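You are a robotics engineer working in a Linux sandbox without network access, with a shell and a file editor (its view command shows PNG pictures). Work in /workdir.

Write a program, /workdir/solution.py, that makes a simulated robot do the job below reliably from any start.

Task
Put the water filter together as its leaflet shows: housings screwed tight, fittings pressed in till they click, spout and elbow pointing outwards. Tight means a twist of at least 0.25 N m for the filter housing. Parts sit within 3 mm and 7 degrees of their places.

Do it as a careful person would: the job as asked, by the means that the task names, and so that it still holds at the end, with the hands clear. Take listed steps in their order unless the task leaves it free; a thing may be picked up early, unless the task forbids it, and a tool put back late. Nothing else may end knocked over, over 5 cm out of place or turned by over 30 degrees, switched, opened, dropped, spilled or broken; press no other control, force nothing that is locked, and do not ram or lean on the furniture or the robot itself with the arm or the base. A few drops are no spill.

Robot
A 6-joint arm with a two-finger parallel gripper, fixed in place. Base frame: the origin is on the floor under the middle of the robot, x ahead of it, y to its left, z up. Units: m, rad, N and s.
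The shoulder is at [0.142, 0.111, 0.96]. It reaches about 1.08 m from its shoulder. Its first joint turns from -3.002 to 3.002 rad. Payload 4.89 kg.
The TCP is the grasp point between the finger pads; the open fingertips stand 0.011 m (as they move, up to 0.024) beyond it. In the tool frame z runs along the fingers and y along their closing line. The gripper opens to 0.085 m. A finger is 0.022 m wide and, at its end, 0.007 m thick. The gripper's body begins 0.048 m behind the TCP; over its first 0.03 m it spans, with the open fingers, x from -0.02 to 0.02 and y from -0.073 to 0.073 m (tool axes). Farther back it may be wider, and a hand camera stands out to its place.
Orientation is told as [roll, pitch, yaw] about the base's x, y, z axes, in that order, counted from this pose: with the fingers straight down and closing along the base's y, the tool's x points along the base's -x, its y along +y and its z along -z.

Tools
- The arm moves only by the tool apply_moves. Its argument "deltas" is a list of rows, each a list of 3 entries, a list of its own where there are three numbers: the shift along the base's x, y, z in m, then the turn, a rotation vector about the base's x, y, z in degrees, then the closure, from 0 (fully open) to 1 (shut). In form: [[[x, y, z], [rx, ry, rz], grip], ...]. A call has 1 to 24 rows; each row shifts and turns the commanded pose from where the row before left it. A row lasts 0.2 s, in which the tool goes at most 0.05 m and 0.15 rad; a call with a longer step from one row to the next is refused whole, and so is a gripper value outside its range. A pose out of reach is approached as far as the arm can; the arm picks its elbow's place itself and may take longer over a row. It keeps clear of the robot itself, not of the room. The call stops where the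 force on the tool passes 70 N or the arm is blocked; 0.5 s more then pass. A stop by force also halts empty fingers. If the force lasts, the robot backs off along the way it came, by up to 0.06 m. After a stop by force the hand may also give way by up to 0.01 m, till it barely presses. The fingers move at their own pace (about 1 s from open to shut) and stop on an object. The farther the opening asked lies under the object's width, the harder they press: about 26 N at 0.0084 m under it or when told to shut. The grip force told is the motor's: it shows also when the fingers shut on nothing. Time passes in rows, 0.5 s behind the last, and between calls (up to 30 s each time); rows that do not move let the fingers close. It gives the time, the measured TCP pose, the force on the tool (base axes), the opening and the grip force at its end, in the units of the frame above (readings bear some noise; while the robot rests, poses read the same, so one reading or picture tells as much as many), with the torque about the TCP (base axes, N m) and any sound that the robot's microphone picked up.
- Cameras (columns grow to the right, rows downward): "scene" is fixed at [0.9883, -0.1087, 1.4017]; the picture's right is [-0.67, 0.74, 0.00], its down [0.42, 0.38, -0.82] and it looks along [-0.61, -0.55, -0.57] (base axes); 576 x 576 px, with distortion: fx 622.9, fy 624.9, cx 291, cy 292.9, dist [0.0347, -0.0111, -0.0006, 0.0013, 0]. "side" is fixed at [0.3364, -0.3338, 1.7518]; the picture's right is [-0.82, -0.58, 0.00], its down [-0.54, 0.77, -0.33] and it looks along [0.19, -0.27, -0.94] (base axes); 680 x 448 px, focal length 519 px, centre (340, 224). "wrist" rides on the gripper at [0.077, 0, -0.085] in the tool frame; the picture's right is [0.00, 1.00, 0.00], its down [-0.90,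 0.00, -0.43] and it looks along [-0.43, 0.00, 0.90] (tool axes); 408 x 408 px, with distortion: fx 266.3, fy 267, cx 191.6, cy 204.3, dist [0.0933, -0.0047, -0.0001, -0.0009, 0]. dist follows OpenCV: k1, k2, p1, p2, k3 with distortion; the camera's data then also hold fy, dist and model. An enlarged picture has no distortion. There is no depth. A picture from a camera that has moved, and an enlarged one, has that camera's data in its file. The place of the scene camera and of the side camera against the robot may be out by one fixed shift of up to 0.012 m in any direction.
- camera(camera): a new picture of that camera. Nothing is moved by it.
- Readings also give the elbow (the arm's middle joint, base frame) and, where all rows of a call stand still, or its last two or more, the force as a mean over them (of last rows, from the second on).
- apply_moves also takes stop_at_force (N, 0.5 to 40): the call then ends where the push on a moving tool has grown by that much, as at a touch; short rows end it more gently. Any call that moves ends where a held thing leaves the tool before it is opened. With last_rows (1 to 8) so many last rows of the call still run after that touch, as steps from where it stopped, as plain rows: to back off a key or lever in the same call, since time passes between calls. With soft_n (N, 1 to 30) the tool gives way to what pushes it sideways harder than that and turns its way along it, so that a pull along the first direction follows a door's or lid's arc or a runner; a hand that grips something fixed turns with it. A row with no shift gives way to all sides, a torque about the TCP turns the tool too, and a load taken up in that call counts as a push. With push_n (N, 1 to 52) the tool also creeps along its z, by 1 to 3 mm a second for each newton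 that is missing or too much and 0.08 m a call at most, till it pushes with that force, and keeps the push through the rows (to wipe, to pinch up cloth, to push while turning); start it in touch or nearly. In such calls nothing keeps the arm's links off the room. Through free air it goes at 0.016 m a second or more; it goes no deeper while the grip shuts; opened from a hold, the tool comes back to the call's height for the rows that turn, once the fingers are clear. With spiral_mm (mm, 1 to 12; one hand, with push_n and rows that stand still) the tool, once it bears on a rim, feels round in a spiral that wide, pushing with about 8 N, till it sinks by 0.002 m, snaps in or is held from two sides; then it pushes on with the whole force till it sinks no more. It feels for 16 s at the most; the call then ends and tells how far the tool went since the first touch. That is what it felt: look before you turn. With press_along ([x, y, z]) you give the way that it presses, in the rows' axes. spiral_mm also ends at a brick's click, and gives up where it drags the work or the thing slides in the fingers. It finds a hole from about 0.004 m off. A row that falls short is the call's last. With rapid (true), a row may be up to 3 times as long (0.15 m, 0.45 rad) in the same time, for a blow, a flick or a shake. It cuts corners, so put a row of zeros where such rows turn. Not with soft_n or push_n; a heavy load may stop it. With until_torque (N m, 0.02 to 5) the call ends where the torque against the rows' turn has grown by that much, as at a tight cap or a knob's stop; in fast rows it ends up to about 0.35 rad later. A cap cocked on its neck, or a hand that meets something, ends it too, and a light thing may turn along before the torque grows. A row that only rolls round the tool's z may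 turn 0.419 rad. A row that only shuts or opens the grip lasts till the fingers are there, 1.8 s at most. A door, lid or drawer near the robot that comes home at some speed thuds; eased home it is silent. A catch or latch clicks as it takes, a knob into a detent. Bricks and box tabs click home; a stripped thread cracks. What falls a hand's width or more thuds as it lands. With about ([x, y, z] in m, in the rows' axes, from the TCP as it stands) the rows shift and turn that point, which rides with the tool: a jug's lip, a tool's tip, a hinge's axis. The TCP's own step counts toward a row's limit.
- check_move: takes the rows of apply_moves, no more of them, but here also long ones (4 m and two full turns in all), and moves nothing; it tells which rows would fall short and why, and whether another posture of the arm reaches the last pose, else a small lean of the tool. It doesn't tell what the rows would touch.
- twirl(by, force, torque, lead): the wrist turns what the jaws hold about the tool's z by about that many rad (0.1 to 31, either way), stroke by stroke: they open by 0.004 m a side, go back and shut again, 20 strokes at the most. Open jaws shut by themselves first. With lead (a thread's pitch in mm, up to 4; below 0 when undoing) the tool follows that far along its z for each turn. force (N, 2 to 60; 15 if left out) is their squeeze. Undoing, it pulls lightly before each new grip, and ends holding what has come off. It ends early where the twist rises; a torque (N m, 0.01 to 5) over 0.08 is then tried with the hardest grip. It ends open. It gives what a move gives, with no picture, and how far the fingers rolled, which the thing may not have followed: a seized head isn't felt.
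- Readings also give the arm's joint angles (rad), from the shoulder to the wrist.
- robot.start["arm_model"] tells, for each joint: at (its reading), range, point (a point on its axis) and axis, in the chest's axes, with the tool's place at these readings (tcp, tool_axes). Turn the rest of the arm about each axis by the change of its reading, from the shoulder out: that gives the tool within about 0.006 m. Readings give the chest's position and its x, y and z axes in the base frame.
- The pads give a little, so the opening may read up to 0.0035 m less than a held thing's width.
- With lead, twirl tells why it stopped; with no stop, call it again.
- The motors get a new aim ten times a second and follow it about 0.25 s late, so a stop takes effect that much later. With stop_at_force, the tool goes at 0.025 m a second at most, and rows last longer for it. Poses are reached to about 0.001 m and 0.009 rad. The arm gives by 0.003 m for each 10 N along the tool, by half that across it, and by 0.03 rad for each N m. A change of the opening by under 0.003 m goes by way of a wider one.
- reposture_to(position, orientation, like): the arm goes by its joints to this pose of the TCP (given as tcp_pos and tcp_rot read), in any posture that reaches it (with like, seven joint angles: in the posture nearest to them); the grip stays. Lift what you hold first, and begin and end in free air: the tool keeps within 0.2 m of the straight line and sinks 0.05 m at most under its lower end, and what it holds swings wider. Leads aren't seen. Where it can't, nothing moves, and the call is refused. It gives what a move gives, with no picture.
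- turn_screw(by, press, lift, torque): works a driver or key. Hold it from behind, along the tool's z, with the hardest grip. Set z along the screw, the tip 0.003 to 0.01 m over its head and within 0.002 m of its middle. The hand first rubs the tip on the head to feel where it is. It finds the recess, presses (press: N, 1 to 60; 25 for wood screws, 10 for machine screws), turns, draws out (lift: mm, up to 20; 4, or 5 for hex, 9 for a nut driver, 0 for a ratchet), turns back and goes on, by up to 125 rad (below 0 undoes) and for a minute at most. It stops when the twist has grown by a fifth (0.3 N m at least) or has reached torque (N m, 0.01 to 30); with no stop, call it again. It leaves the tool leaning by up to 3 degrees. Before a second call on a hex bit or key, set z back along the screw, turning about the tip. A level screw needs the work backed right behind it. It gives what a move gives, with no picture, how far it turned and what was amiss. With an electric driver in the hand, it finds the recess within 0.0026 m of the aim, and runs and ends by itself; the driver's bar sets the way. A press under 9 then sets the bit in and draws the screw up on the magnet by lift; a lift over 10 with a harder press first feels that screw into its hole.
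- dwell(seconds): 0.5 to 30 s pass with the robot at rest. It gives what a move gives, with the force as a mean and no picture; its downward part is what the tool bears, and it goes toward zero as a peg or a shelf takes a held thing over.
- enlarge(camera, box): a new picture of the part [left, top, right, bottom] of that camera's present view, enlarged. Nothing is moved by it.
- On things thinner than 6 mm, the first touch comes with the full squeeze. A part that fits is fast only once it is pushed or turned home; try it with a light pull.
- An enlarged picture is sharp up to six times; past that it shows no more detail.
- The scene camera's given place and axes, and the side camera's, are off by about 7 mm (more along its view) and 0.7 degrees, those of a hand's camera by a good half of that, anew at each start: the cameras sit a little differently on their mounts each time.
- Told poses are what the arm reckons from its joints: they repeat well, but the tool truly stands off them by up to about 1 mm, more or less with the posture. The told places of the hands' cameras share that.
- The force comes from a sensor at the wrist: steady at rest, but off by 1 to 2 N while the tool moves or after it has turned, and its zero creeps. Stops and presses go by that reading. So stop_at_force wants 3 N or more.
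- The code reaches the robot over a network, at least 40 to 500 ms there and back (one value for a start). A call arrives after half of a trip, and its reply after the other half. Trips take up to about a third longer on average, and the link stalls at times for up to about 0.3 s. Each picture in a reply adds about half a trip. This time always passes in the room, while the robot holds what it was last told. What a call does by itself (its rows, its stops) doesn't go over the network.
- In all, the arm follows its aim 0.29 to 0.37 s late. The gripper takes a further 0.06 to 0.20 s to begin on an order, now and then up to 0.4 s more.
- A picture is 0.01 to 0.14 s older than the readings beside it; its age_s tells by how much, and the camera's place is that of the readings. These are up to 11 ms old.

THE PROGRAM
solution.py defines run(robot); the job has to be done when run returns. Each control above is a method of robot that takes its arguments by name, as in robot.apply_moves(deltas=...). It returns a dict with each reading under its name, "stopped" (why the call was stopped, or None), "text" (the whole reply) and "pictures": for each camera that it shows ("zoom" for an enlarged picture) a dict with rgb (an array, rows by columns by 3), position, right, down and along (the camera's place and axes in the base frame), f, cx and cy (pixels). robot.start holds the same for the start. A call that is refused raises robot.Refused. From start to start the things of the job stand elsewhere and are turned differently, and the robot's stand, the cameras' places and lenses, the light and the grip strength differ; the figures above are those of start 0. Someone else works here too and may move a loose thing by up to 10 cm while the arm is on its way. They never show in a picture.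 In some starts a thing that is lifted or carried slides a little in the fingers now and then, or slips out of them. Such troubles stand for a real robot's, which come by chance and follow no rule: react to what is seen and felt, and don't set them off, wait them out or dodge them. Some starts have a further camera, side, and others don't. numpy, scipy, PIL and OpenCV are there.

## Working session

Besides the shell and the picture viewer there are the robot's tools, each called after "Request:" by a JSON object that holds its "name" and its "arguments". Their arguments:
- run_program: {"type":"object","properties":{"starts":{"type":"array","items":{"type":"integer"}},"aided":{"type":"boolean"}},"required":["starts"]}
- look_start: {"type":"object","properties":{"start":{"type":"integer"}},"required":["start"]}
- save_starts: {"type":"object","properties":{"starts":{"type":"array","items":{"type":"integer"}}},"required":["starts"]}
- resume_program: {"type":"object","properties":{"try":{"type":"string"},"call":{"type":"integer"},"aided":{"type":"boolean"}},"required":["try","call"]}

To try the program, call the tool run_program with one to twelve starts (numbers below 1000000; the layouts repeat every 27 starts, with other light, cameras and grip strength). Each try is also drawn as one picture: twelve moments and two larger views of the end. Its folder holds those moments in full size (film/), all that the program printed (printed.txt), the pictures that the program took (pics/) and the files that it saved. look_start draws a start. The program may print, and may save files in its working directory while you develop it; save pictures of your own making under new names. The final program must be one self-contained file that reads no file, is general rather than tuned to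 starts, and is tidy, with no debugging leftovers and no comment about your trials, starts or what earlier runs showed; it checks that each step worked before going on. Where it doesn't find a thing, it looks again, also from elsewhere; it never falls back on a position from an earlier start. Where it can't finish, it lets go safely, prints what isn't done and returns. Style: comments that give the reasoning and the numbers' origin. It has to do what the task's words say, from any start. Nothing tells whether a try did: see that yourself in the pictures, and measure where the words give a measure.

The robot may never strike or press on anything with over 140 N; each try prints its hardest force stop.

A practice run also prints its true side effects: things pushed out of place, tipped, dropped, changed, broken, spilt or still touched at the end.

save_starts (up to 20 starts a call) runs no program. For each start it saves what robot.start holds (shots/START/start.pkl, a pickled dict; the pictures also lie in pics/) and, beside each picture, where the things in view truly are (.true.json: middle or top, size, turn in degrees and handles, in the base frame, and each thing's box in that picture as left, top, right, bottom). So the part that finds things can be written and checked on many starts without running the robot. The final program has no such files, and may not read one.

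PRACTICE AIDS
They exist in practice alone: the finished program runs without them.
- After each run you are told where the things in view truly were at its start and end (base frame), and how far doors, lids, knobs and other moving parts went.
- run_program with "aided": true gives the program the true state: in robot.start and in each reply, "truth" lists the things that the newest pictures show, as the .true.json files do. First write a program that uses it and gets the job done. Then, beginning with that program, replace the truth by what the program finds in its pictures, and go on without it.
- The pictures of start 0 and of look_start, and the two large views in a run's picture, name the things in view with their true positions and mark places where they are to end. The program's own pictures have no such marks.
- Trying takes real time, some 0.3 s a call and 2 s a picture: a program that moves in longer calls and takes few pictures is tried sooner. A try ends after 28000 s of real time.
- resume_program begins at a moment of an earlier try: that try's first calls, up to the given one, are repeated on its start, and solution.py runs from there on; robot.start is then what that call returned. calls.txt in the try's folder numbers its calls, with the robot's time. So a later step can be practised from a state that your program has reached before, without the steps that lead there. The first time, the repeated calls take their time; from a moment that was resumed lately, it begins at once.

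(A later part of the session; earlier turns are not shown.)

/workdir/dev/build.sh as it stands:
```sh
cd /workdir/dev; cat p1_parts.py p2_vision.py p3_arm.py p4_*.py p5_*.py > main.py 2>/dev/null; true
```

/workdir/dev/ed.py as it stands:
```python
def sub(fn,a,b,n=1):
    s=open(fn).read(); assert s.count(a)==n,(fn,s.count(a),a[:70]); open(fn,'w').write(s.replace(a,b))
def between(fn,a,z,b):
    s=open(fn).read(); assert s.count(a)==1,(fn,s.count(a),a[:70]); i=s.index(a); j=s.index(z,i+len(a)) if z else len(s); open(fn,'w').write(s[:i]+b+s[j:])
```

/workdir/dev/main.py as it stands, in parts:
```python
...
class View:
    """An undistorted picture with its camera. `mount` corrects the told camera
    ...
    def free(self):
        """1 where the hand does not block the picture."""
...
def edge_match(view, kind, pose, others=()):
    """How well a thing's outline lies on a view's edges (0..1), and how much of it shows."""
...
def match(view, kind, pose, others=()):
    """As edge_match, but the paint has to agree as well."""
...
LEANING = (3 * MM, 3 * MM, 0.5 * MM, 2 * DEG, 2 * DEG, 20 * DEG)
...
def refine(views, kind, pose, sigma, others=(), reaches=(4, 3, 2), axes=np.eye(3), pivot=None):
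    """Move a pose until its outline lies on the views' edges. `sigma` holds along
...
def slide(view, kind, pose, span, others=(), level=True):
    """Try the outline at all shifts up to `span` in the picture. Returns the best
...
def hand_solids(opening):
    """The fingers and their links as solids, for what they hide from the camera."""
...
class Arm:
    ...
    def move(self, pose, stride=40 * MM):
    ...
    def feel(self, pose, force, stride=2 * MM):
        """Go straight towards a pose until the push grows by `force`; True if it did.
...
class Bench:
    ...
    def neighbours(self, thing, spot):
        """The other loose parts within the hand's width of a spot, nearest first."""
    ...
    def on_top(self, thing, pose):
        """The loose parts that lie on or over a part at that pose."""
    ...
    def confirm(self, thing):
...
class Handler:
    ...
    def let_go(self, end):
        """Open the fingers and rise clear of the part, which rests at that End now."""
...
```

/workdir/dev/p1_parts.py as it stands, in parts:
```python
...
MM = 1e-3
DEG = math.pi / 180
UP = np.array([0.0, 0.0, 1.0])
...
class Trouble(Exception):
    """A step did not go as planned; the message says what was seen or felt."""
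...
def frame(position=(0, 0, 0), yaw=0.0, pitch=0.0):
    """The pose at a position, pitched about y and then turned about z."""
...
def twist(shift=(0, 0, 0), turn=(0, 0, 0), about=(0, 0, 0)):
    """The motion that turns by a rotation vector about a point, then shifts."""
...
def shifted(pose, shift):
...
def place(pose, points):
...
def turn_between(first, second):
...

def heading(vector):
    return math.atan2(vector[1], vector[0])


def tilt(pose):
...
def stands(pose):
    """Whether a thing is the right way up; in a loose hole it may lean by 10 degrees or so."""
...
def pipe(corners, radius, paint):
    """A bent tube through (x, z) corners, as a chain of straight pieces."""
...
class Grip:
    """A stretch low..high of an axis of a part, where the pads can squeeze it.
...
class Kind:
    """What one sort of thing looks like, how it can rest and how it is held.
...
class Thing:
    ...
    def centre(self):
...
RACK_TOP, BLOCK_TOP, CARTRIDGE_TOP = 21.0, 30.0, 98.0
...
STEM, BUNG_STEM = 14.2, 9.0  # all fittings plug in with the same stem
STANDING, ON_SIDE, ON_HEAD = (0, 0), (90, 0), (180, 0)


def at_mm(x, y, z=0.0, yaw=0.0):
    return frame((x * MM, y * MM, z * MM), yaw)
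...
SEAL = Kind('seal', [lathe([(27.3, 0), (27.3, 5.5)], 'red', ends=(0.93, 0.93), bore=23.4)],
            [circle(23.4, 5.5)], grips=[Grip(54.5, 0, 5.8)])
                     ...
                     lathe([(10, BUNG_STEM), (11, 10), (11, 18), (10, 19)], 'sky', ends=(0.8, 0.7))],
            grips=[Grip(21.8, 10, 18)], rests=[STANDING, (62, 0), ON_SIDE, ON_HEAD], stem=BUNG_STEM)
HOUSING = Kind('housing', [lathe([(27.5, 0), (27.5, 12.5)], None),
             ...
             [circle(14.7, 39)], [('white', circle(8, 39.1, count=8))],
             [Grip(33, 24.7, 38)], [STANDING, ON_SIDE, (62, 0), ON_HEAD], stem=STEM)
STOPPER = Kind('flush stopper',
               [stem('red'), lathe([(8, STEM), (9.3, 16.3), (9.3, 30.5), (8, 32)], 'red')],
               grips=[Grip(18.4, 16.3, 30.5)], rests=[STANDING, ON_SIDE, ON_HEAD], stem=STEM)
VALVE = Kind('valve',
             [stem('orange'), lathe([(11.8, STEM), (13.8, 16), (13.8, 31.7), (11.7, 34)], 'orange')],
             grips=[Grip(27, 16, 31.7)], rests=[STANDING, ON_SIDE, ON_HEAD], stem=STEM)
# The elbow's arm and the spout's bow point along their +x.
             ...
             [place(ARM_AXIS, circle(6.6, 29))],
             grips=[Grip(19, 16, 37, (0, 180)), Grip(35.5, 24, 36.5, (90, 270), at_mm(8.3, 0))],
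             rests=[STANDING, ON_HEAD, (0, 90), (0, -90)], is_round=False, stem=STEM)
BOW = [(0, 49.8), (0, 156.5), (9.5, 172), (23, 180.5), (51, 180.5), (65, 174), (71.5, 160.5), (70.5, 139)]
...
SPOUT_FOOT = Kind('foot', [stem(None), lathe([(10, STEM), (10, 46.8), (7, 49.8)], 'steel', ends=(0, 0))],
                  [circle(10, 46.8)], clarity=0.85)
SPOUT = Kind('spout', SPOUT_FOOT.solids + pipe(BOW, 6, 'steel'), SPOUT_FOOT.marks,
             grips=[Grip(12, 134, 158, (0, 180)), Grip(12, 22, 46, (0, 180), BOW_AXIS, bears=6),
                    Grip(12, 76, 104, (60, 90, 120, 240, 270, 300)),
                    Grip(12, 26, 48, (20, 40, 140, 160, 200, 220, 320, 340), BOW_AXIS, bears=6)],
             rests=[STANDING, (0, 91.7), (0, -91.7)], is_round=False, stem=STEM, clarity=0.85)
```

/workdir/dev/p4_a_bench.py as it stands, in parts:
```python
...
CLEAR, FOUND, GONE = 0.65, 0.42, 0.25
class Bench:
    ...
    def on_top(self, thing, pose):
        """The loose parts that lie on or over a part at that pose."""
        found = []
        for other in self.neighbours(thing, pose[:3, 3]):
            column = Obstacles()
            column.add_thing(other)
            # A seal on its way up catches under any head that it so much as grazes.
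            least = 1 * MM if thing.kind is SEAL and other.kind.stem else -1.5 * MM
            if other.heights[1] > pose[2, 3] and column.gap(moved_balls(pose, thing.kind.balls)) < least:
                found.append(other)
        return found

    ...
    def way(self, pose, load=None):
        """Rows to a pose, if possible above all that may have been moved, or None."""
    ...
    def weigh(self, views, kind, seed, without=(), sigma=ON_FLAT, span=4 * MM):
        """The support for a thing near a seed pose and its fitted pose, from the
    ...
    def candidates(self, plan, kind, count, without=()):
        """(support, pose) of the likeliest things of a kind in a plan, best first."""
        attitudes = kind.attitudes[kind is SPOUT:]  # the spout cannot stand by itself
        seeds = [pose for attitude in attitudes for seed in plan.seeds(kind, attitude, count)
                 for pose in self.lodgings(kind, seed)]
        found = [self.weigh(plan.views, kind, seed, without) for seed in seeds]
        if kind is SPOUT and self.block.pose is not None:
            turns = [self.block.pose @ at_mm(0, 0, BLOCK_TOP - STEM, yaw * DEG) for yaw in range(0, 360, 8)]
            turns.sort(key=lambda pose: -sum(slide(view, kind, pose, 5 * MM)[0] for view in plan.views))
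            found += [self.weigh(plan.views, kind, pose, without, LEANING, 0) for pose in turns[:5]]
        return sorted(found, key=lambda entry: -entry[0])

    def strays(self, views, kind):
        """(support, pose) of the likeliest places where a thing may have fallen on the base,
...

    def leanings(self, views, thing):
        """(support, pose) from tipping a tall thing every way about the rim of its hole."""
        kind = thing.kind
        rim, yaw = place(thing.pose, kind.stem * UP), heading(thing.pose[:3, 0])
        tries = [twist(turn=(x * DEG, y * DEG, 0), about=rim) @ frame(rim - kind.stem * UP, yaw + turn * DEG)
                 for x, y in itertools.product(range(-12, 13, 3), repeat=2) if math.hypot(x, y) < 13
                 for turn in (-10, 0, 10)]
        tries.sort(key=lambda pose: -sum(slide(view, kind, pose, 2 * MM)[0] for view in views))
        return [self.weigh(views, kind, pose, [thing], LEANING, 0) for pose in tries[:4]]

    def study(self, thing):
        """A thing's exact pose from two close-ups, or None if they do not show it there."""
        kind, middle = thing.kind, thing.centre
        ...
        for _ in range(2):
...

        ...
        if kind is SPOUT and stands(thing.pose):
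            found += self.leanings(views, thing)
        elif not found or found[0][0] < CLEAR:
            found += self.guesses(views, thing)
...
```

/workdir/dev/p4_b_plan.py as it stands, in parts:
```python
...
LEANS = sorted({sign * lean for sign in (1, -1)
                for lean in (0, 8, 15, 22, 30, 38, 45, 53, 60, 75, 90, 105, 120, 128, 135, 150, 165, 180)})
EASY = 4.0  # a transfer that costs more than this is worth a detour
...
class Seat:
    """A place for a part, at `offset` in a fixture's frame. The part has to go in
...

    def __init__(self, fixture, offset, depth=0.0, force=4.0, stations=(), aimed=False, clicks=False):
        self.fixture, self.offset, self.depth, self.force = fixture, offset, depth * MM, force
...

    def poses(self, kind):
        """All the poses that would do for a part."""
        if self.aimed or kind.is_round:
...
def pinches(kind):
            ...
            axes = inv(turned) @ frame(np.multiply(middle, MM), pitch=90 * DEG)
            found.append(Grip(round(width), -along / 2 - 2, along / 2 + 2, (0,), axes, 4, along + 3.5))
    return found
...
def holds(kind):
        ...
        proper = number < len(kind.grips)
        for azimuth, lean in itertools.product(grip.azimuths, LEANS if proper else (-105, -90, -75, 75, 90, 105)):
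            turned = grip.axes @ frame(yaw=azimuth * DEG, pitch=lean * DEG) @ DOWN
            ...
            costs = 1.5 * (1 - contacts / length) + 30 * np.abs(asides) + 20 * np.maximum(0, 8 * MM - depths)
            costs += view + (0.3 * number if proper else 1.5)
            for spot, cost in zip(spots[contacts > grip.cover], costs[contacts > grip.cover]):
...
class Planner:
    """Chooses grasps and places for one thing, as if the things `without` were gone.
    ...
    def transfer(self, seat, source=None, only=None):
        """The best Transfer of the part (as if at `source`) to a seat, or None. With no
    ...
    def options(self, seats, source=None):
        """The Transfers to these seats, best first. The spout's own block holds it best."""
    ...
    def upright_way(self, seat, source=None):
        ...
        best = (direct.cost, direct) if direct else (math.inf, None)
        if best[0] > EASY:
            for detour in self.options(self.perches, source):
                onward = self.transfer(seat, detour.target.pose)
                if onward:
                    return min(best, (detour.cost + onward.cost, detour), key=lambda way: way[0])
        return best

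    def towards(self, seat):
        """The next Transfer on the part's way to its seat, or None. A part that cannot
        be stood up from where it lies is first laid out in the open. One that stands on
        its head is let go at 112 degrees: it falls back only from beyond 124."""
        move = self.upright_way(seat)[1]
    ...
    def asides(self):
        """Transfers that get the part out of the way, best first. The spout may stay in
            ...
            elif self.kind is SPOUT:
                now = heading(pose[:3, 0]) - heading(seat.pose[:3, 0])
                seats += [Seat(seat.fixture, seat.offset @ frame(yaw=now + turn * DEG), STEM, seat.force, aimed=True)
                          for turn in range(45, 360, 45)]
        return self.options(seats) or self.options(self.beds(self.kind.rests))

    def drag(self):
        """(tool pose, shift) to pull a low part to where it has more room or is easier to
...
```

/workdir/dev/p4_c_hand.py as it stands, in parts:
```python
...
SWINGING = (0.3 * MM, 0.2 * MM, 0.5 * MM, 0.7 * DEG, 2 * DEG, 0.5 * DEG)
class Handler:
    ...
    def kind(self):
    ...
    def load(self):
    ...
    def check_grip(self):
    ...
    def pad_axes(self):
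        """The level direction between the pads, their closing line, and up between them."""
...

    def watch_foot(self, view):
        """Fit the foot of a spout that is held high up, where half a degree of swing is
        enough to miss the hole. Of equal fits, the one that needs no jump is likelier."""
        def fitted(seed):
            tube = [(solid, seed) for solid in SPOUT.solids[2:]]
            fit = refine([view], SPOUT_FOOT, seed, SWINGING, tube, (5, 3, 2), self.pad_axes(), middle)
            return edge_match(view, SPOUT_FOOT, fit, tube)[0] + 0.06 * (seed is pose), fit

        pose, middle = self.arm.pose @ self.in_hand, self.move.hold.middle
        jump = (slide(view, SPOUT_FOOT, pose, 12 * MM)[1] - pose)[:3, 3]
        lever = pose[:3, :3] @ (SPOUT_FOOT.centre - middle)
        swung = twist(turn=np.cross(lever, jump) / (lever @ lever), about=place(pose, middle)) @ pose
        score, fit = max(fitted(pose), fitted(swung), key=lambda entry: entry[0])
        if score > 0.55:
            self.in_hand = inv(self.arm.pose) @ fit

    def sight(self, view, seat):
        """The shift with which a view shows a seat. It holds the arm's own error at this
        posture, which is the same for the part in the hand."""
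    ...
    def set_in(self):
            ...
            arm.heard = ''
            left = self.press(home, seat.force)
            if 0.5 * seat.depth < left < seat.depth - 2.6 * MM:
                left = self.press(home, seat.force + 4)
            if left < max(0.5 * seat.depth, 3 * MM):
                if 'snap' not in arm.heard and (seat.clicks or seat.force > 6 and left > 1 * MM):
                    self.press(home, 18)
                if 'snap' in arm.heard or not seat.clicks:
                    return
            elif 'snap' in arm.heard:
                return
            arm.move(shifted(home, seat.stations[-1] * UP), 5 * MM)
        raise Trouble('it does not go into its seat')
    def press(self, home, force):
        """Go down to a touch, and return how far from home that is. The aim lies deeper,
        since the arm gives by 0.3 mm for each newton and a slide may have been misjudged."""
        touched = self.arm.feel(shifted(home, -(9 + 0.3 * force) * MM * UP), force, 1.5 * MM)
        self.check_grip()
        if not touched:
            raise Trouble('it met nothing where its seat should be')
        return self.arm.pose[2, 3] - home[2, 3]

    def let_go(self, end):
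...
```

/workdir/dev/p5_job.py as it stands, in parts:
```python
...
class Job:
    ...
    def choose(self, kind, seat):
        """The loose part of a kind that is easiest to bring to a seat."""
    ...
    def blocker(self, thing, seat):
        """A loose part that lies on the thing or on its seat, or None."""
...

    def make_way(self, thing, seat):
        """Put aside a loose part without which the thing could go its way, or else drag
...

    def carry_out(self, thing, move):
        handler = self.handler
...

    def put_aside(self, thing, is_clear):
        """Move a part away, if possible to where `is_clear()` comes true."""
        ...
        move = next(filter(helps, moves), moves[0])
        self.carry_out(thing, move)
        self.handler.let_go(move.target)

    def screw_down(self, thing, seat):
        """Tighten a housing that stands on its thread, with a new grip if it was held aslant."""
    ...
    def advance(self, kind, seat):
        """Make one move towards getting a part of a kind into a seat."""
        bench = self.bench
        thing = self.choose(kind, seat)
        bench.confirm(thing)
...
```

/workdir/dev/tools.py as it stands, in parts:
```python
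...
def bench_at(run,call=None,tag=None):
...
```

View /workdir/m.png

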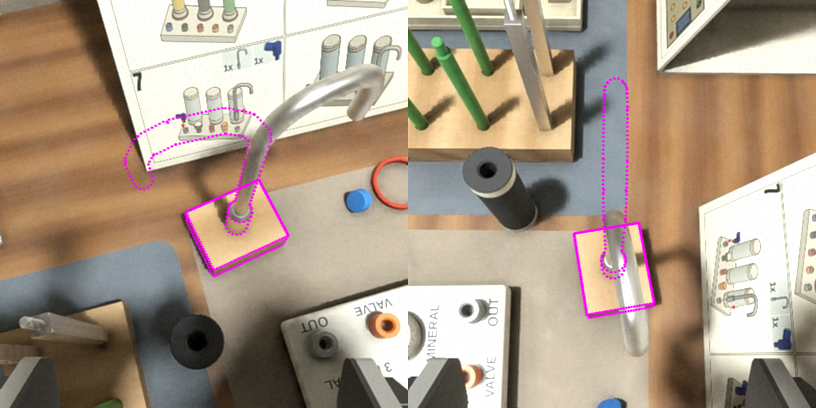

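```bash
cd /workdir/dev; export OMP_NUM_THREADS=1; python - <<'E'
from ed import *
sub('p1_parts.py',"SPOUT = Kind('spout', SPOUT_FOOT","SPOUT_BOW = Kind('bow', pipe(BOW[1:], 6, 'steel'), clarity=0.85)\nSPOUT = Kind('spout', SPOUT_FOOT")
sub('p1_parts.py','''def heading(vector):''','''def swung(pose, pivot, point, shift):
    """The pose turned about a pivot so that a point moves by a small shift, as far as it can."""
    lever = place(pose, point) - place(pose, pivot)
    return twist(turn=np.cross(lever, shift) / (lever @ lever), about=place(pose, pivot)) @ pose


def heading(vector):''')
between('p4_a_bench.py','    def leanings(self','    def study(self','''    def leanings(self, views, rim, without):
        """(support, pose) of the spout as it may stand in a hole with that rim. Its bow is
        sought at each turn, which tells how it leans; its own weight tips it by up to 10 degrees."""
        tries, pivot = [], STEM * MM * UP
        for yaw, pitch in itertools.product(range(0, 360, 10), (1, 8)):
            pose = frame(rim, yaw * DEG, pitch * DEG) @ frame(-pivot)
            for view in views:
                score, seen = slide(view, SPOUT_BOW, pose, 25 * MM)
                tries.append((score, swung(pose, pivot, SPOUT_BOW.centre[2] * UP, (seen - pose)[:3, 3])))
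        poses = [pose for _, pose in sorted(tries, key=lambda entry: -entry[0])[:30]]
        poses.sort(key=lambda pose: -sum(slide(view, SPOUT, pose, 2 * MM)[0] for view in views))
        return [self.weigh(views, SPOUT, pose, without, LEANING, 0) for pose in poses[:6]]

''')
between('p4_a_bench.py','            turns = [self.block.pose @ at_mm','        return sorted(found, key=lambda entry: -entry[0])\n\n    def strays','''            found += self.leanings(plan.views, place(self.block.pose, BLOCK_TOP * MM * UP), without)
''')
sub('p4_a_bench.py',"            found += self.leanings(views, thing)\n","            found += self.leanings(views, place(thing.pose, STEM * MM * UP), [thing])\n")
# a seal only catches under a head that is above it
sub('p4_a_bench.py',"""            least = 1 * MM if thing.kind is SEAL and other.kind.stem else -1.5 * MM
""","""            overhangs = thing.kind is SEAL and other.kind.stem and tilt(other.pose) < 150 * DEG
            least = 1 * MM if overhangs else -1.5 * MM
""")
# hand
between('p4_c_hand.py','    def watch_foot(self','    def sight(self','''    def watch_foot(self, view):
        """Fit the foot of a spout that is held high up, where half a degree of swing is enough to
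        miss the hole. A slide shows only in the collar's size, so each one is tried in turn."""
        def fitted(seed):
            tube = [(solid, seed) for solid in SPOUT.solids[2:]]
            fit = refine([view], SPOUT_FOOT, seed, SWINGING, tube, (5, 3, 2), self.pad_axes(), middle)
            return edge_match(view, SPOUT_FOOT, fit, tube)[0] + 0.06 * (seed is pose), fit

        pose, middle = self.arm.pose @ self.in_hand, self.move.hold.middle
        seeds = [shifted(pose, drop * MM * UP) for drop in range(-15, 16, 3)]
        seeds = [swung(seed, middle, SPOUT_FOOT.centre, (slide(view, SPOUT_FOOT, seed, 12 * MM)[1] - seed)[:3, 3])
                 for seed in seeds]
        score, fit = max(map(fitted, [pose] + seeds), key=lambda entry: entry[0])
        if score < FOUND:
            raise Trouble('its foot does not show where it should')
        self.in_hand = inv(self.arm.pose) @ fit

''')
between('p4_c_hand.py','''        touched = self.arm.feel(shifted(home, -(9''','''        return self.arm.pose[2, 3] - home[2, 3]''','''        touched = self.arm.feel(shifted(home, -(9 + 0.3 * force) * MM * UP), force, 1.5 * MM)
        if 'snap' not in self.arm.heard:
            self.check_grip()
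            if not touched:
                raise Trouble('it met nothing where its seat should be')
''')
between('p4_c_hand.py','''            left = self.press(home, seat.force)
''','''            arm.move(shifted(home, seat.stations[-1]''','''            left = self.press(home, seat.force)
            if 'snap' not in arm.heard and 0.5 * seat.depth < left < seat.depth - 2.6 * MM:
                left = self.press(home, seat.force + 4)
            is_in = left < max(0.5 * seat.depth, 3 * MM)
            if 'snap' not in arm.heard and is_in and (seat.clicks or seat.force > 6 and left > 1 * MM):
                self.press(home, 18)
            if 'snap' in arm.heard or is_in and not seat.clicks:
                return
''')
# planner: perches at several turns
sub('p4_b_plan.py','''    def poses(self, kind):
        """All the poses''','''    def turns(self, first=0.0):
        """This seat aimed eight ways, beginning with a turn of `first`."""
        return [Seat(self.fixture, self.offset @ frame(yaw=first + yaw * DEG), self.depth / MM, self.force, aimed=True)
                for yaw in range(0, 360, 45)]

    def poses(self, kind):
        """All the poses''')
between('p4_b_plan.py','''        if best[0] > EASY:
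''','''    def towards(self''','''        if best[0] > EASY:
            # The turn in which a part is easiest to stand there may not suit the next grip.
            turned = [] if self.kind.is_round else [turn for perch in self.perches for turn in perch.turns()]
            for seats in (self.perches, turned):
                for detour in self.options(seats, source):
                    onward = self.transfer(seat, detour.target.pose)
                    if onward:
                        return min(best, (detour.cost + onward.cost, detour), key=lambda way: way[0])
        return best

''')
between('p4_b_plan.py','''                now = heading(pose[:3, 0]) - heading(seat.pose''','''        return self.options(seats) or''','''                seats += seat.turns(heading(pose[:3, 0]) - heading(seat.pose[:3, 0]))[1:]
''')
E
sh build.sh; cat > t_spout.py <<'E'
from tools import *
import glob,os,re
if os.path.exists('spout.pkl'): cases=pickle.load(open('spout.pkl','rb'))
else:
  cases=[]
  for d in sorted(glob.glob('/workdir/runs/02[56]_start*')):
    run=os.path.basename(d); SS=[s for s in load(d+'/states.pkl') if s['tag']=='picture']; L=load(d+'/replies.pkl')
    for line in open(d+'/log.txt'):
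        m=re.match(r'\s*(\d+)\s+\d+ study spout (True|False) best (\S+) moved\[(.*?)\]',line)
        if m:
            n=int(m[1]); two=[s for s in SS if s['n']<=n][-2:]; nxt=[s for s in SS if s['n']>n]
            if nxt and nxt[0]['poses'][10] is not None: cases.append((run,n,float(m[3]),[(s,L[s['n']][2]['pictures']['zoom']) for s in two],nxt[0]['poses'][10]))
  pickle.dump(cases,open('spout.pkl','wb'))
for run,n,old,two,pose in cases[int(sys.argv[1])::2]:
    if not stands(pose): continue
    b=bench_at(run,n); V=[]
    for s,p in two: v=View(p,s['mount'],s['gains']); v.hand=[(x,s['pose']) for x in hand_solids(s['opening'])]; V.append(v)
    t0=time.time(); f=b.leanings(V,place(pose,STEM*MM*UP),[b.things[7]]); s,p=max(f,key=lambda e:e[0])
    print(run,n,'old %.2f new %.2f'%(b.weigh(V,SPOUT,pose,[b.things[7]],LEANING,0)[0],s),'turn %.0f'%(norm(turn_between(pose,p))/DEG),'tilt %.0f'%(tilt(p)/DEG),'%.1fs'%(time.time()-t0),flush=True)
E
python t_spout.py 0 > /tmp/a.txt; python t_spout.py 1 >> /tmp/a.txt; sort /tmp/a.txt | awk '{printf "%s | ", $0; if (NR%2==0) print ""}' | sed 's/_start/_/g'
```

```text
025_1 435 old 0.80 new 0.67 turn 1 tilt 2 0.7s | 025_1 44 old 0.77 new 0.77 turn 0 tilt 2 0.7s | 
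025_1 457 old 0.70 new 0.70 turn 0 tilt 3 0.7s | 025_10 45 old 0.78 new 0.78 turn 0 tilt 2 0.7s | 
025_10 527 old 0.81 new 0.81 turn 0 tilt 2 0.8s | 025_10 554 old 0.72 new 0.72 turn 0 tilt 3 0.7s | 
025_12 45 old 0.74 new 0.75 turn 0 tilt 1 0.7s | 025_13 45 old 0.73 new 0.73 turn 0 tilt 2 0.7s | 
025_13 471 old 0.75 new 0.74 turn 1 tilt 2 0.7s | 025_14 116 old 0.72 new 0.73 turn 0 tilt 2 0.8s | 
025_14 47 old 0.76 new 0.75 turn 0 tilt 2 0.7s | 025_15 46 old 0.68 new 0.75 turn 1 tilt 2 0.7s | 
025_15 485 old 0.80 new 0.80 turn 0 tilt 1 0.7s | 025_15 525 old 0.74 new 0.75 turn 0 tilt 2 0.7s | 
025_3 46 old 0.72 new 0.73 turn 0 tilt 2 0.7s | 025_3 462 old 0.69 new 0.69 turn 0 tilt 1 0.7s | 
025_3 613 old 0.79 new 0.79 turn 0 tilt 2 0.7s | 025_6 435 old 0.81 new 0.81 turn 0 tilt 2 0.7s | 
025_6 45 old 0.78 new 0.79 turn 0 tilt 2 0.7s | 026_12 45 old 0.75 new 0.77 turn 0 tilt 2 0.7s | 
026_12 534 old 0.83 new 0.83 turn 0 tilt 2 0.6s | 026_12 554 old 0.80 new 0.80 turn 0 tilt 2 0.7s | 
026_12 632 old 0.73 new 0.72 turn 0 tilt 8 0.7s | 026_14 116 old 0.74 new 0.74 turn 0 tilt 2 0.7s | 
026_14 47 old 0.75 new 0.76 turn 0 tilt 2 0.7s | 026_14 474 old 0.66 new 0.66 turn 0 tilt 3 0.7s | 
026_14 489 old 0.65 new 0.66 turn 0 tilt 3 0.7s | 026_14 504 old 0.67 new 0.67 turn 0 tilt 3 0.7s | 
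026_14 519 old 0.67 new 0.68 turn 0 tilt 3 0.7s | 026_16 45 old 0.76 new 0.76 turn 0 tilt 2 0.7s | 
026_16 459 old 0.77 new 0.77 turn 0 tilt 2 0.7s | 026_27 47 old 0.45 new 0.68 turn 170 tilt 3 0.7s | 
026_27 520 old 0.79 new 0.79 turn 0 tilt 2 0.7s | 026_27 535 old 0.77 new 0.77 turn 0 tilt 2 0.7s | 
026_27 557 old 0.68 new 0.69 turn 1 tilt 6 0.6s | 026_29 444 old 0.78 new 0.79 turn 0 tilt 2 0.6s | 
026_29 45 old 0.76 new 0.79 turn 1 tilt 2 0.7s | 026_29 466 old 0.67 new 0.68 turn 0 tilt 3 0.7s | 
026_31 113 old 0.75 new 0.76 turn 0 tilt 2 0.7s | 026_31 44 old 0.71 new 0.72 turn 0 tilt 2 0.7s | 
026_31 459 old 0.75 new 0.75 turn 0 tilt 3 0.7s | 026_32 47 old 0.67 new 0.69 turn 1 tilt 2 0.7s | 
026_34 44 old 0.68 new 0.68 turn 0 tilt 2 0.7s | 026_34 469 old 0.78 new 0.78 turn 0 tilt 2 0.7s | 
```

```bash
cd /workdir/dev; export OMP_NUM_THREADS=1; python - <<'E'
from ed import *
between('p5_job.py','    def make_way(self','    def carry_out(self','''    def make_way(self, thing, wish, spots, depth=2):
        """Put aside a loose part near the spots without which `wish(planner)` would find a
        move for the thing, or else drag the thing out into the open. False if neither works."""
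        bench = self.bench
        near = [other for spot in spots for other in bench.neighbours(thing, spot)] if depth else []
        count = next((count for count in range(len(near)) if wish(Planner(bench, thing, near[:count + 1]))), None)
        if count is not None and self.put_aside(
                near[count], lambda: wish(Planner(bench, thing, near[:count])), depth - 1):
            return True
        pull = Planner(bench, thing).drag()
        if pull:
            self.handler.drag(thing, *pull)
        return pull is not None

''')
between('p5_job.py','    def put_aside(self','    def screw_down(self','''    def put_aside(self, thing, is_clear, depth=1):
        """Move a part away, if possible to where `is_clear()` comes true. False if it cannot be moved."""
        def helps(move):
            now, thing.pose = thing.pose, move.target.pose
            clear = is_clear()
            thing.pose = now
            return clear

        self.bench.confirm(thing)
        moves = Planner(self.bench, thing).asides()
        if not moves:
            return self.make_way(thing, Planner.asides, [thing.centre], depth)
        move = next(filter(helps, moves), moves[0])
        self.carry_out(thing, move)
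        self.handler.let_go(move.target)
        return True

''')
between('p5_job.py','''        bench = self.bench
        thing = self.choose(kind, seat)''','''        self.carry_out(thing, move)
        if move.seat is not seat''','''        def wish(planner):
            return planner.towards(seat)

        bench = self.bench
        thing = self.choose(kind, seat)
        bench.confirm(thing)
        other = self.blocker(thing, seat)
        if other and self.put_aside(other, lambda: not self.blocker(thing, seat) and wish(Planner(bench, thing))):
            return
        # What cannot be taken off a part slides off as that is lifted; a seat has to be free.
        if bench.on_top(thing, seat.pose):
            raise Trouble('something lies on its seat')
        move = wish(Planner(bench, thing))
        if move is None:
            if not self.make_way(thing, wish, [thing.centre, seat.pose[:3, 3]]):
                raise Trouble('found no way to take it')
            return
''')
sub('p1_parts.py',"grips=[Grip(21.8, 10, 18)], rests=[STANDING, (62, 0), ON_SIDE, ON_HEAD], stem=BUNG_STEM)","grips=[Grip(21.8, 10, 18), Grip(12, 1.5, 8.5, bears=LIGHT)],\n            rests=[STANDING, (62, 0), ON_SIDE, ON_HEAD], stem=BUNG_STEM)")
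sub('p1_parts.py',"[Grip(33, 24.7, 38)], [STANDING","[Grip(33, 24.7, 38), BY_STEM], [STANDING")
sub('p1_parts.py',"grips=[Grip(18.4, 16.3, 30.5)]","grips=[Grip(18.4, 16.3, 30.5), BY_STEM]")
sub('p1_parts.py',"grips=[Grip(27, 16, 31.7)]","grips=[Grip(27, 16, 31.7), BY_STEM]")
sub('p1_parts.py',"at_mm(8.3, 0))],","at_mm(8.3, 0)), BY_STEM],")
sub('p1_parts.py',"STANDING, ON_SIDE, ON_HEAD = (0, 0), (90, 0), (180, 0)\n","STANDING, ON_SIDE, ON_HEAD = (0, 0), (90, 0), (180, 0)\nLIGHT = 4.0  # N; the touch with which a part is laid down\nBY_STEM = Grip(9.2, 1.5, 13, (0, 90, 180, 270), bears=LIGHT)\n")
sub('p4_b_plan.py',"(0.3 * number if proper else 1.5)","(0.3 * number if grip.bears > LIGHT else 1.5)")
sub('p4_b_plan.py',"(0,), axes, 4, along + 3.5)","(0,), axes, LIGHT, along + 3.5)")
sub('p4_b_plan.py',"depth=0.0, force=4.0,","depth=0.0, force=LIGHT,")
sub('p4_b_plan.py',"""itertools.product(grip.azimuths, LEANS if proper else (-105, -90, -75, 75, 90, 105)):""","""itertools.product(grip.azimuths[:1] if kind.is_round else grip.azimuths,
                                              LEANS if proper else (-105, -90, -75, 75, 90, 105)):""")
E
sh build.sh; timeout 550 python t_plan.py 0 1 2 3 5 6 8 9 10 11 14 15 2>&1 | cut -c1-250
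```

```text
0 20s bung:2.1(30,38)_>5.2(13,75) spou:2.0(21,20)>0.1(0,0) elbo:0.7(15,15)[4s]_>2.5(30,60)>2.1(22,22)
1 13s spou:2.4(53,52)>1.3(38,38) elbo:1.7(0,0p)_>2.6(30,60)>1.4(15,15)
2 11s spou:2.2(46,45)>1.3(38,38) elbo:2.5(30,60)>1.9(30,30)
3 15s seal:UNDER 1.6(0,0) none:spout elbo:1.9(0,0p)[4s]_>2.5(30,60)>1.9(30,30)
5 20s seal:UNDER 3.9(38,38) bung:2.1(30,38)_>3.5(13,75) elbo:2.6(15,15p)[6s]_>2.6(30,60)>1.5(15,15)
6 12s bung:3.3(60,30)_>3.5(15,75) elbo:2.5(30,60)>1.5(15,15)
8 15s elbo:1.3(0,0)[4s]_>2.5(30,60)>1.5(15,15)
9 12s elbo:FAIL
10 13s seal:UNDER 1.7(0,0) bung:2.2(15,53)_>2.2(24,38) none:housing spou:2.1(47,45)>1.4(38,38) elbo:0.3(0,0)_>2.5(30,60)>1.4(15,15)
11 18s seal:UNDER FAIL valv:FAIL spou:2.7(37,36)>1.3(38,38) elbo:0.6(0,0)[4s]_>2.5(30,60)>1.4(15,15)
14 11s elbo:1.5(0,0p)_>2.5(30,60)>1.4(15,15)
15 18s bung:2.0(45,23)_>2.5(9,53) spou:2.1(46,45)>1.3(38,38) elbo:2.4(15,15)[5s]_>2.5(30,60)>1.4(15,15)
```

Request:
{"name": "run_program", "arguments": {"starts": [14,32,27,30,35,36,38,37], "aided": true}}

```text
start 14: the program ran to its end; ended at 1410 s after 608 calls; force stops 0; side effects: none; picture: runs/027_start14/film.png
truly, at the start (base frame, m): filter base middle [0.407, -0.709, 0.771], turned -74.0 degrees; housing seal middle [0.564, -0.823, 0.743], turned -16.0 degrees; sediment cartridge middle [0.557, -0.565, 0.789], turned 3.0 degrees; cartridge bung middle [0.61, -0.456, 0.749], turned 81.0 degrees; housing seal middle [0.718, -0.728, 0.743], turned -5.0 degrees; carbon cartridge middle [0.579, -0.625, 0.789], turned 163.0 degrees; cartridge bung middle [0.579, -0.7, 0.749], turned 63.0 degrees; housing seal middle [0.248, -0.886, 0.743], turned -48.0 degrees; mineral cartridge middle [0.646, -0.679, 0.789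], turned -47.0 degrees; cartridge bung middle [0.711, -0.573, 0.749], turned 115.0 degrees; filter housing middle [0.244, -0.563, 0.809], turned -176.0 degrees; filter housing middle [0.25, -0.656, 0.809], turned 95.0 degrees; filter housing middle [0.242, -0.755, 0.809], turned 1.0 degrees; inlet elbow middle [0.348, -0.441, 0.749], turned 74.0 degrees; pressure meter middle [0.204, -0.488, 0.76], turned 135.0 degrees; flush stopper middle [0.432, -0.432, 0.756], turned 2.0 degrees
truly, at the end (base frame, m): filter base middle [0.408, -0.708, 0.771], turned -74.0 degrees; housing seal middle [0.457, -0.785, 0.771], turned 27.0 degrees; sediment cartridge middle [0.41, -0.616, 0.837], turned -12.0 degrees; cartridge bung middle [0.457, -0.785, 0.886], turned 95.0 degrees; housing seal middle [0.434, -0.7, 0.771], turned 11.0 degrees; carbon cartridge middle [0.434, -0.701, 0.837], turned 144.0 degrees; cartridge bung middle [0.434, -0.701, 0.886], turned 10.0 degrees; housing seal middle [0.41, -0.616, 0.771], turned -125.0 degrees; mineral cartridge middle [0.457, -0.785, 0.837], turned -62.0 degrees; cartridge bung middle [0.41, -0.616, 0.886], turned 93.0 degrees; filter housing middle [0.434, -0.7, 0.844], turned -174.0 degrees; filter housing middle [0.41, -0.616, 0.844], turned 99.0 degrees; filter housing middle [0.458, -0.785, 0.844], turned 12.0 degrees; inlet elbow middle [0.337, -0.605, 0.79], turned -73.0 degrees; pressure meter middle [0.355, -0.666, 0.789], turned -149.0 degrees; flush stopper middle [0.37, -0.719, 0.785], turned 77.0 degrees
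The filter is assembled.
sim 1410 real 1636

start 32: the program ran to its end; ended at 1383 s after 606 calls; force stops 0; side effects: none; picture: runs/027_start32/film.png
truly, at the start (base frame, m): filter base middle [0.559, 0.439, 0.771], turned 88.0 degrees; housing seal middle [0.714, 0.549, 0.743], turned 115.0 degrees; sediment cartridge middle [0.612, 0.621, 0.789], turned 122.0 degrees; cartridge bung middle [0.634, 0.682, 0.749], turned 73.0 degrees; housing seal middle [0.706, 0.434, 0.743], turned -106.0 degrees; carbon cartridge middle [0.482, 0.612, 0.789], turned -177.0 degrees; cartridge bung middle [0.719, 0.434, 0.749], turned -98.0 degrees; housing seal middle [0.697, 0.35, 0.743], turned -165.0 degrees; mineral cartridge middle [0.511, 0.738, 0.789], turned -102.0 degrees; cartridge bung middle [0.452, 0.458, 0.749], turned 8.0 degrees; filter housing middle [0.515, 0.245, 0.809], turned -112.0 degrees; filter housing middle [0.612, 0.223, 0.809], turned 156.0 degrees; filter housing middle [0.728, 0.233, 0.809], turned -173.0 degrees; inlet elbow middle [0.451, 0.389, 0.749], turned 148.0 degrees; pressure meter middle [0.398, 0.199, 0.76], turned 118.0 degrees; flush stopper middle [0.444, 0.289, 0.756], turned -118.0 degrees
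truly, at the end (base frame, m): filter base middle [0.557, 0.439, 0.771], turned 86.0 degrees; housing seal middle [0.535, 0.529, 0.771], turned 86.0 degrees; sediment cartridge middle [0.525, 0.353, 0.837], turned 43.0 degrees; cartridge bung middle [0.53, 0.441, 0.886], turned 42.0 degrees; housing seal middle [0.53, 0.441, 0.771], turned -81.0 degrees; carbon cartridge middle [0.53, 0.441, 0.837], turned 167.0 degrees; cartridge bung middle [0.535, 0.528, 0.886], turned -127.0 degrees; housing seal middle [0.525, 0.353, 0.771], turned -170.0 degrees; mineral cartridge middle [0.536, 0.528, 0.837], turned -107.0 degrees; cartridge bung middle [0.525, 0.353, 0.886], turned 6.0 degrees; filter housing middle [0.535, 0.529, 0.844], turned -93.0 degrees; filter housing middle [0.53, 0.441, 0.844], turned 156.0 degrees; filter housing middle [0.524, 0.353, 0.844], turned -166.0 degrees; inlet elbow middle [0.451, 0.389, 0.749], turned 148.0 degrees; pressure meter middle [0.593, 0.382, 0.789], turned -29.0 degrees; flush stopper middle [0.597, 0.436, 0.785], turned 58.0 degrees
inlet elbow: it does not show under the hand
inlet elbow: it does not show under the hand
inlet elbow: it does not show under the hand
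inlet elbow: it does not show under the hand
Not done: inlet elbow
sim 1382 real 1645

start 27: the program ran to its end; ended at 1454 s after 677 calls; force stops 0; side effects: none; picture: runs/027_start27/film.png
truly, at the start (base frame, m): filter base middle [0.462, -0.661, 0.771], turned 1.0 degrees; housing seal middle [0.439, -0.829, 0.743], turned -57.0 degrees; sediment cartridge middle [0.626, -0.461, 0.789], turned -9.0 degrees; cartridge bung middle [0.538, -0.524, 0.749], turned 61.0 degrees; housing seal middle [0.35, -0.812, 0.743], turned -27.0 degrees; carbon cartridge middle [0.674, -0.726, 0.789], turned 112.0 degrees; cartridge bung middle [0.485, -0.821, 0.749], turned 136.0 degrees; housing seal middle [0.216, -0.825, 0.743], turned -139.0 degrees; mineral cartridge middle [0.733, -0.547, 0.789], turned -125.0 degrees; cartridge bung middle [0.297, -0.646, 0.749], turned -169.0 degrees; filter housing middle [0.135, -0.508, 0.809], turned -10.0 degrees; filter housing middle [0.204, -0.644, 0.809], turned 75.0 degrees; filter housing middle [0.226, -0.728, 0.809], turned -9.0 degrees; inlet elbow middle [0.639, -0.595, 0.749], turned -80.0 degrees; pressure meter middle [0.264, -0.56, 0.76], turned -112.0 degrees; flush stopper middle [0.287, -0.812, 0.756], turned 102.0 degrees
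truly, at the end (base frame, m): filter base middle [0.462, -0.66, 0.771], turned 0.0 degrees; housing seal middle [0.55, -0.633, 0.771], turned 20.0 degrees; sediment cartridge middle [0.374, -0.634, 0.837], turned -42.0 degrees; cartridge bung middle [0.374, -0.634, 0.886], turned 79.0 degrees; housing seal middle [0.374, -0.633, 0.771], turned -56.0 degrees; carbon cartridge middle [0.462, -0.633, 0.837], turned 88.0 degrees; cartridge bung middle [0.55, -0.633, 0.886], turned 88.0 degrees; housing seal middle [0.461, -0.633, 0.771], turned -167.0 degrees; mineral cartridge middle [0.55, -0.633, 0.837], turned 180.0 degrees; cartridge bung middle [0.462, -0.632, 0.886], turned 162.0 degrees; filter housing middle [0.462, -0.633, 0.844], turned 20.0 degrees; filter housing middle [0.374, -0.633, 0.844], turned 81.0 degrees; filter housing middle [0.55, -0.632, 0.844], turned 15.0 degrees; inlet elbow middle [0.344, -0.701, 0.79], turned 0.0 degrees; pressure meter middle [0.407, -0.7, 0.789], turned 36.0 degrees; flush stopper middle [0.462, -0.7, 0.785], turned -29.0 degrees
mineral cartridge: stopped in row 9: the held thing left the tool; the commanded pose is now the measured one
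bung: the bung is not where it was
flush stopper: stopped in row 13: the held thing left the tool; the commanded pose is now the measured one
The filter is assembled.
sim 1454 real 1720

start 30: the program ran to its end; ended at 1410 s after 620 calls; force stops 0; side effects: none; picture: runs/027_start30/film.png
truly, at the start (base frame, m): filter base middle [0.441, -0.571, 0.771], turned 1.0 degrees; housing seal middle [0.508, -0.767, 0.743], turned 73.0 degrees; sediment cartridge middle [0.713, -0.677, 0.789], turned -43.0 degrees; cartridge bung middle [0.54, -0.704, 0.749], turned -6.0 degrees; housing seal middle [0.423, -0.745, 0.743], turned 178.0 degrees; carbon cartridge middle [0.665, -0.575, 0.789], turned -129.0 degrees; cartridge bung middle [0.492, -0.7, 0.749], turned -58.0 degrees; housing seal middle [0.637, -0.67, 0.743], turned 86.0 degrees; mineral cartridge middle [0.669, -0.476, 0.789], turned 130.0 degrees; cartridge bung middle [0.427, -0.73, 0.749], turned -12.0 degrees; filter housing middle [0.24, -0.515, 0.809], turned -180.0 degrees; filter housing middle [0.237, -0.611, 0.809], turned 7.0 degrees; filter housing middle [0.261, -0.769, 0.809], turned 150.0 degrees; inlet elbow middle [0.586, -0.392, 0.749], turned 37.0 degrees; pressure meter middle [0.7, -0.398, 0.76], turned 54.0 degrees; flush stopper middle [0.178, -0.627, 0.756], turned 95.0 degrees
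truly, at the end (base frame, m): filter base middle [0.441, -0.57, 0.771], turned 0.0 degrees; housing seal middle [0.352, -0.543, 0.771], turned 61.0 degrees; sediment cartridge middle [0.353, -0.544, 0.837], turned -63.0 degrees; cartridge bung middle [0.353, -0.544, 0.886], turned -43.0 degrees; housing seal middle [0.528, -0.542, 0.771], turned -167.0 degrees; carbon cartridge middle [0.441, -0.543, 0.837], turned -145.0 degrees; cartridge bung middle [0.441, -0.543, 0.886], turned -69.0 degrees; housing seal middle [0.441, -0.543, 0.771], turned 162.0 degrees; mineral cartridge middle [0.529, -0.543, 0.837], turned 126.0 degrees; cartridge bung middle [0.528, -0.543, 0.886], turned 9.0 degrees; filter housing middle [0.352, -0.544, 0.844], turned -178.0 degrees; filter housing middle [0.44, -0.543, 0.844], turned 31.0 degrees; filter housing middle [0.528, -0.543, 0.844], turned 163.0 degrees; inlet elbow middle [0.323, -0.611, 0.79], turned 0.0 degrees; pressure meter middle [0.386, -0.61, 0.789], turned 160.0 degrees; flush stopper middle [0.441, -0.61, 0.785], turned -72.0 degrees
flush stopper: a flush stopper seems to have moved
The filter is assembled.
sim 1410 real 1626

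start 35: the program ran to its end; ended at 1108 s after 533 calls; force stops 0; side effects: none; picture: runs/027_start35/film.png
truly, at the start (base frame, m): filter base middle [0.547, 0.476, 0.771], turned 91.0 degrees; housing seal middle [0.535, 0.671, 0.743], turned 52.0 degrees; sediment cartridge middle [0.653, 0.466, 0.789], turned -87.0 degrees; cartridge bung middle [0.468, 0.709, 0.749], turned -47.0 degrees; housing seal middle [0.695, 0.384, 0.743], turned -136.0 degrees; carbon cartridge middle [0.666, 0.719, 0.789], turned -161.0 degrees; cartridge bung middle [0.431, 0.338, 0.749], turned 133.0 degrees; housing seal middle [0.719, 0.292, 0.743], turned 100.0 degrees; mineral cartridge middle [0.385, 0.733, 0.789], turned 32.0 degrees; cartridge bung middle [0.332, 0.295, 0.749], turned -139.0 degrees; filter housing middle [0.459, 0.2, 0.809], turned -124.0 degrees; filter housing middle [0.564, 0.162, 0.809], turned -137.0 degrees; filter housing middle [0.785, 0.21, 0.809], turned 174.0 degrees; inlet elbow middle [0.498, 0.305, 0.749], turned -156.0 degrees; pressure meter middle [0.331, 0.398, 0.76], turned 102.0 degrees; flush stopper middle [0.444, 0.26, 0.749], turned -112.0 degrees
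truly, at the end (base frame, m): filter base middle [0.546, 0.476, 0.771], turned 90.0 degrees; housing seal middle [0.518, 0.387, 0.771], turned 36.0 degrees; sediment cartridge middle [0.52, 0.388, 0.837], turned -86.0 degrees; cartridge bung middle [0.519, 0.476, 0.886], turned -74.0 degrees; housing seal middle [0.519, 0.563, 0.771], turned -90.0 degrees; carbon cartridge middle [0.519, 0.475, 0.837], turned -175.0 degrees; cartridge bung middle [0.519, 0.563, 0.886], turned 178.0 degrees; housing seal middle [0.518, 0.476, 0.771], turned 134.0 degrees; mineral cartridge middle [0.519, 0.563, 0.837], turned 19.0 degrees; cartridge bung middle [0.52, 0.388, 0.886], turned -129.0 degrees; filter housing middle [0.519, 0.388, 0.844], turned -122.0 degrees; filter housing middle [0.519, 0.564, 0.844], turned -116.0 degrees; filter housing middle [0.519, 0.476, 0.844], turned -173.0 degrees; inlet elbow middle [0.586, 0.357, 0.79], turned 90.0 degrees; pressure meter middle [0.586, 0.421, 0.789], turned -147.0 degrees; flush stopper middle [0.586, 0.476, 0.785], turned 41.0 degrees
The filter is assembled.
sim 1108 real 1460

start 36: the program ran to its end; ended at 1596 s after 679 calls; force stops 0; side effects: none; picture: runs/027_start36/film.png
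truly, at the start (base frame, m): filter base middle [0.5, -0.343, 0.771], turned -135.0 degrees; housing seal middle [0.633, -0.382, 0.743], turned -15.0 degrees; sediment cartridge middle [0.557, -0.071, 0.789], turned 25.0 degrees; cartridge bung middle [0.742, -0.229, 0.749], turned 86.0 degrees; housing seal middle [0.574, -0.442, 0.743], turned -143.0 degrees; carbon cartridge middle [0.661, -0.14, 0.789], turned -106.0 degrees; cartridge bung middle [0.728, -0.169, 0.749], turned 89.0 degrees; housing seal middle [0.544, -0.555, 0.743], turned -144.0 degrees; mineral cartridge middle [0.842, -0.276, 0.789], turned 51.0 degrees; cartridge bung middle [0.326, -0.228, 0.749], turned -54.0 degrees; filter housing middle [0.214, -0.418, 0.809], turned 107.0 degrees; filter housing middle [0.333, -0.454, 0.809], turned -56.0 degrees; filter housing middle [0.477, -0.613, 0.809], turned 140.0 degrees; inlet elbow middle [0.497, -0.175, 0.749], turned 4.0 degrees; pressure meter middle [0.321, -0.355, 0.76], turned -109.0 degrees; flush stopper middle [0.471, -0.237, 0.756], turned 12.0 degrees
truly, at the end (base frame, m): filter base middle [0.5, -0.343, 0.771], turned -135.0 degrees; housing seal middle [0.519, -0.362, 0.771], turned 1.0 degrees; sediment cartridge middle [0.581, -0.299, 0.837], turned 10.0 degrees; cartridge bung middle [0.581, -0.299, 0.886], turned 70.0 degrees; housing seal middle [0.581, -0.3, 0.771], turned -113.0 degrees; carbon cartridge middle [0.518, -0.362, 0.837], turned -149.0 degrees; cartridge bung middle [0.518, -0.362, 0.886], turned -34.0 degrees; housing seal middle [0.457, -0.423, 0.771], turned -115.0 degrees; mineral cartridge middle [0.457, -0.424, 0.837], turned 21.0 degrees; cartridge bung middle [0.457, -0.423, 0.886],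 turned -68.0 degrees; filter housing middle [0.519, -0.362, 0.844], turned 147.0 degrees; filter housing middle [0.581, -0.3, 0.844], turned -38.0 degrees; filter housing middle [0.457, -0.424, 0.844], turned 114.0 degrees; inlet elbow middle [0.555, -0.231, 0.79], turned -135.0 degrees; pressure meter middle [0.511, -0.275, 0.789], turned 50.0 degrees; flush stopper middle [0.472, -0.314, 0.785], turned 16.0 degrees
carbon cartridge: a valve seems to have moved
inlet elbow: the inlet elbow is not where it was
inlet elbow: the inlet elbow is not where it was
The filter is assembled.
sim 1595 real 1766

start 38: the program ran to its end; ended at 1312 s after 594 calls; force stops 0; side effects: none; picture: runs/027_start38/film.png
truly, at the start (base frame, m): filter base middle [0.483, -0.62, 0.771], turned -176.0 degrees; housing seal middle [0.617, -0.78, 0.743], turned 100.0 degrees; sediment cartridge middle [0.803, -0.497, 0.789], turned -87.0 degrees; cartridge bung middle [0.698, -0.509, 0.749], turned 131.0 degrees; housing seal middle [0.511, -0.786, 0.743], turned -175.0 degrees; carbon cartridge middle [0.672, -0.656, 0.789], turned -60.0 degrees; cartridge bung middle [0.291, -0.399, 0.749], turned 132.0 degrees; housing seal middle [0.427, -0.785, 0.743], turned 0.0 degrees; mineral cartridge middle [0.75, -0.614, 0.789], turned 95.0 degrees; cartridge bung middle [0.581, -0.395, 0.749], turned 59.0 degrees; filter housing middle [0.264, -0.476, 0.809], turned 10.0 degrees; filter housing middle [0.283, -0.66, 0.809], turned 150.0 degrees; filter housing middle [0.321, -0.771, 0.809], turned -97.0 degrees; inlet elbow middle [0.368, -0.488, 0.749], turned -29.0 degrees; pressure meter middle [0.555, -0.472, 0.76], turned -176.0 degrees; flush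 stopper middle [0.264, -0.579, 0.756], turned -30.0 degrees
truly, at the end (base frame, m): filter base middle [0.483, -0.618, 0.771], turned -177.0 degrees; housing seal middle [0.397, -0.65, 0.771], turned 89.0 degrees; sediment cartridge middle [0.572, -0.64, 0.837], turned -110.0 degrees; cartridge bung middle [0.572, -0.639, 0.886], turned 124.0 degrees; housing seal middle [0.484, -0.645, 0.771], turned -172.0 degrees; carbon cartridge middle [0.485, -0.645, 0.837], turned -77.0 degrees; cartridge bung middle [0.397, -0.65, 0.886], turned -56.0 degrees; housing seal middle [0.572, -0.639, 0.771], turned 3.0 degrees; mineral cartridge middle [0.397, -0.651, 0.837], turned 68.0 degrees; cartridge bung middle [0.484, -0.644, 0.886], turned 76.0 degrees; filter housing middle [0.484, -0.645, 0.844], turned 23.0 degrees; filter housing middle [0.397, -0.65, 0.844], turned 163.0 degrees; filter housing middle [0.572, -0.639, 0.844], turned -89.0 degrees; inlet elbow middle [0.598, -0.57, 0.79], turned -176.0 degrees; pressure meter middle [0.535, -0.574, 0.789], turned -18.0 degrees; flush stopper middle [0.48, -0.578, 0.785], turned -29.0 degrees
inlet elbow: stopped in row 13: the held thing left the tool; the commanded pose is now the measured one
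The filter is assembled.
sim 1312 real 1592

start 37: the program ran to its end; ended at 1287 s after 611 calls; force stops 0; side effects: none; picture: runs/027_start37/film.png
truly, at the start (base frame, m): filter base middle [0.454, -0.636, 0.771], turned -177.0 degrees; housing seal middle [0.536, -0.806, 0.743], turned 174.0 degrees; sediment cartridge middle [0.721, -0.717, 0.789], turned -92.0 degrees; cartridge bung middle [0.719, -0.554, 0.749], turned -103.0 degrees; housing seal middle [0.462, -0.783, 0.743], turned -178.0 degrees; carbon cartridge middle [0.656, -0.682, 0.789], turned -154.0 degrees; cartridge bung middle [0.28, -0.58, 0.749], turned -123.0 degrees; housing seal middle [0.24, -0.826, 0.743], turned -21.0 degrees; mineral cartridge middle [0.669, -0.589, 0.789], turned 2.0 degrees; cartridge bung middle [0.475, -0.789, 0.75], turned 29.0 degrees; filter housing middle [0.212, -0.541, 0.809], turned 112.0 degrees; filter housing middle [0.207, -0.636, 0.809], turned -5.0 degrees; filter housing middle [0.336, -0.805, 0.809], turned 57.0 degrees; inlet elbow middle [0.427, -0.775, 0.75], turned -106.0 degrees; pressure meter middle [0.256, -0.463, 0.76], turned 119.0 degrees; flush stopper middle [0.222, -0.738, 0.756], turned 166.0 degrees
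truly, at the end (base frame, m): filter base middle [0.454, -0.636, 0.771], turned -178.0 degrees; housing seal middle [0.455, -0.662, 0.771], turned 158.0 degrees; sediment cartridge middle [0.543, -0.659, 0.837], turned -106.0 degrees; cartridge bung middle [0.543, -0.66, 0.886], turned -111.0 degrees; housing seal middle [0.366, -0.666, 0.771], turned 170.0 degrees; carbon cartridge middle [0.455, -0.663, 0.837], turned -172.0 degrees; cartridge bung middle [0.366, -0.666, 0.886], turned -44.0 degrees; housing seal middle [0.542, -0.66, 0.771], turned 40.0 degrees; mineral cartridge middle [0.366, -0.666, 0.837], turned -17.0 degrees; cartridge bung middle [0.455, -0.663, 0.886], turned 27.0 degrees; filter housing middle [0.455, -0.663, 0.844], turned 137.0 degrees; filter housing middle [0.543, -0.66, 0.844], turned 21.0 degrees; filter housing middle [0.367, -0.666, 0.844], turned 70.0 degrees; inlet elbow middle [0.571, -0.592, 0.79], turned -177.0 degrees; pressure meter middle [0.507, -0.594, 0.789], turned 31.0 degrees; flush stopper middle [0.452, -0.596, 0.785], turned 159.0 degrees
seal: the fingers are empty
The filter is assembled.
sim 1286 real 1554
```

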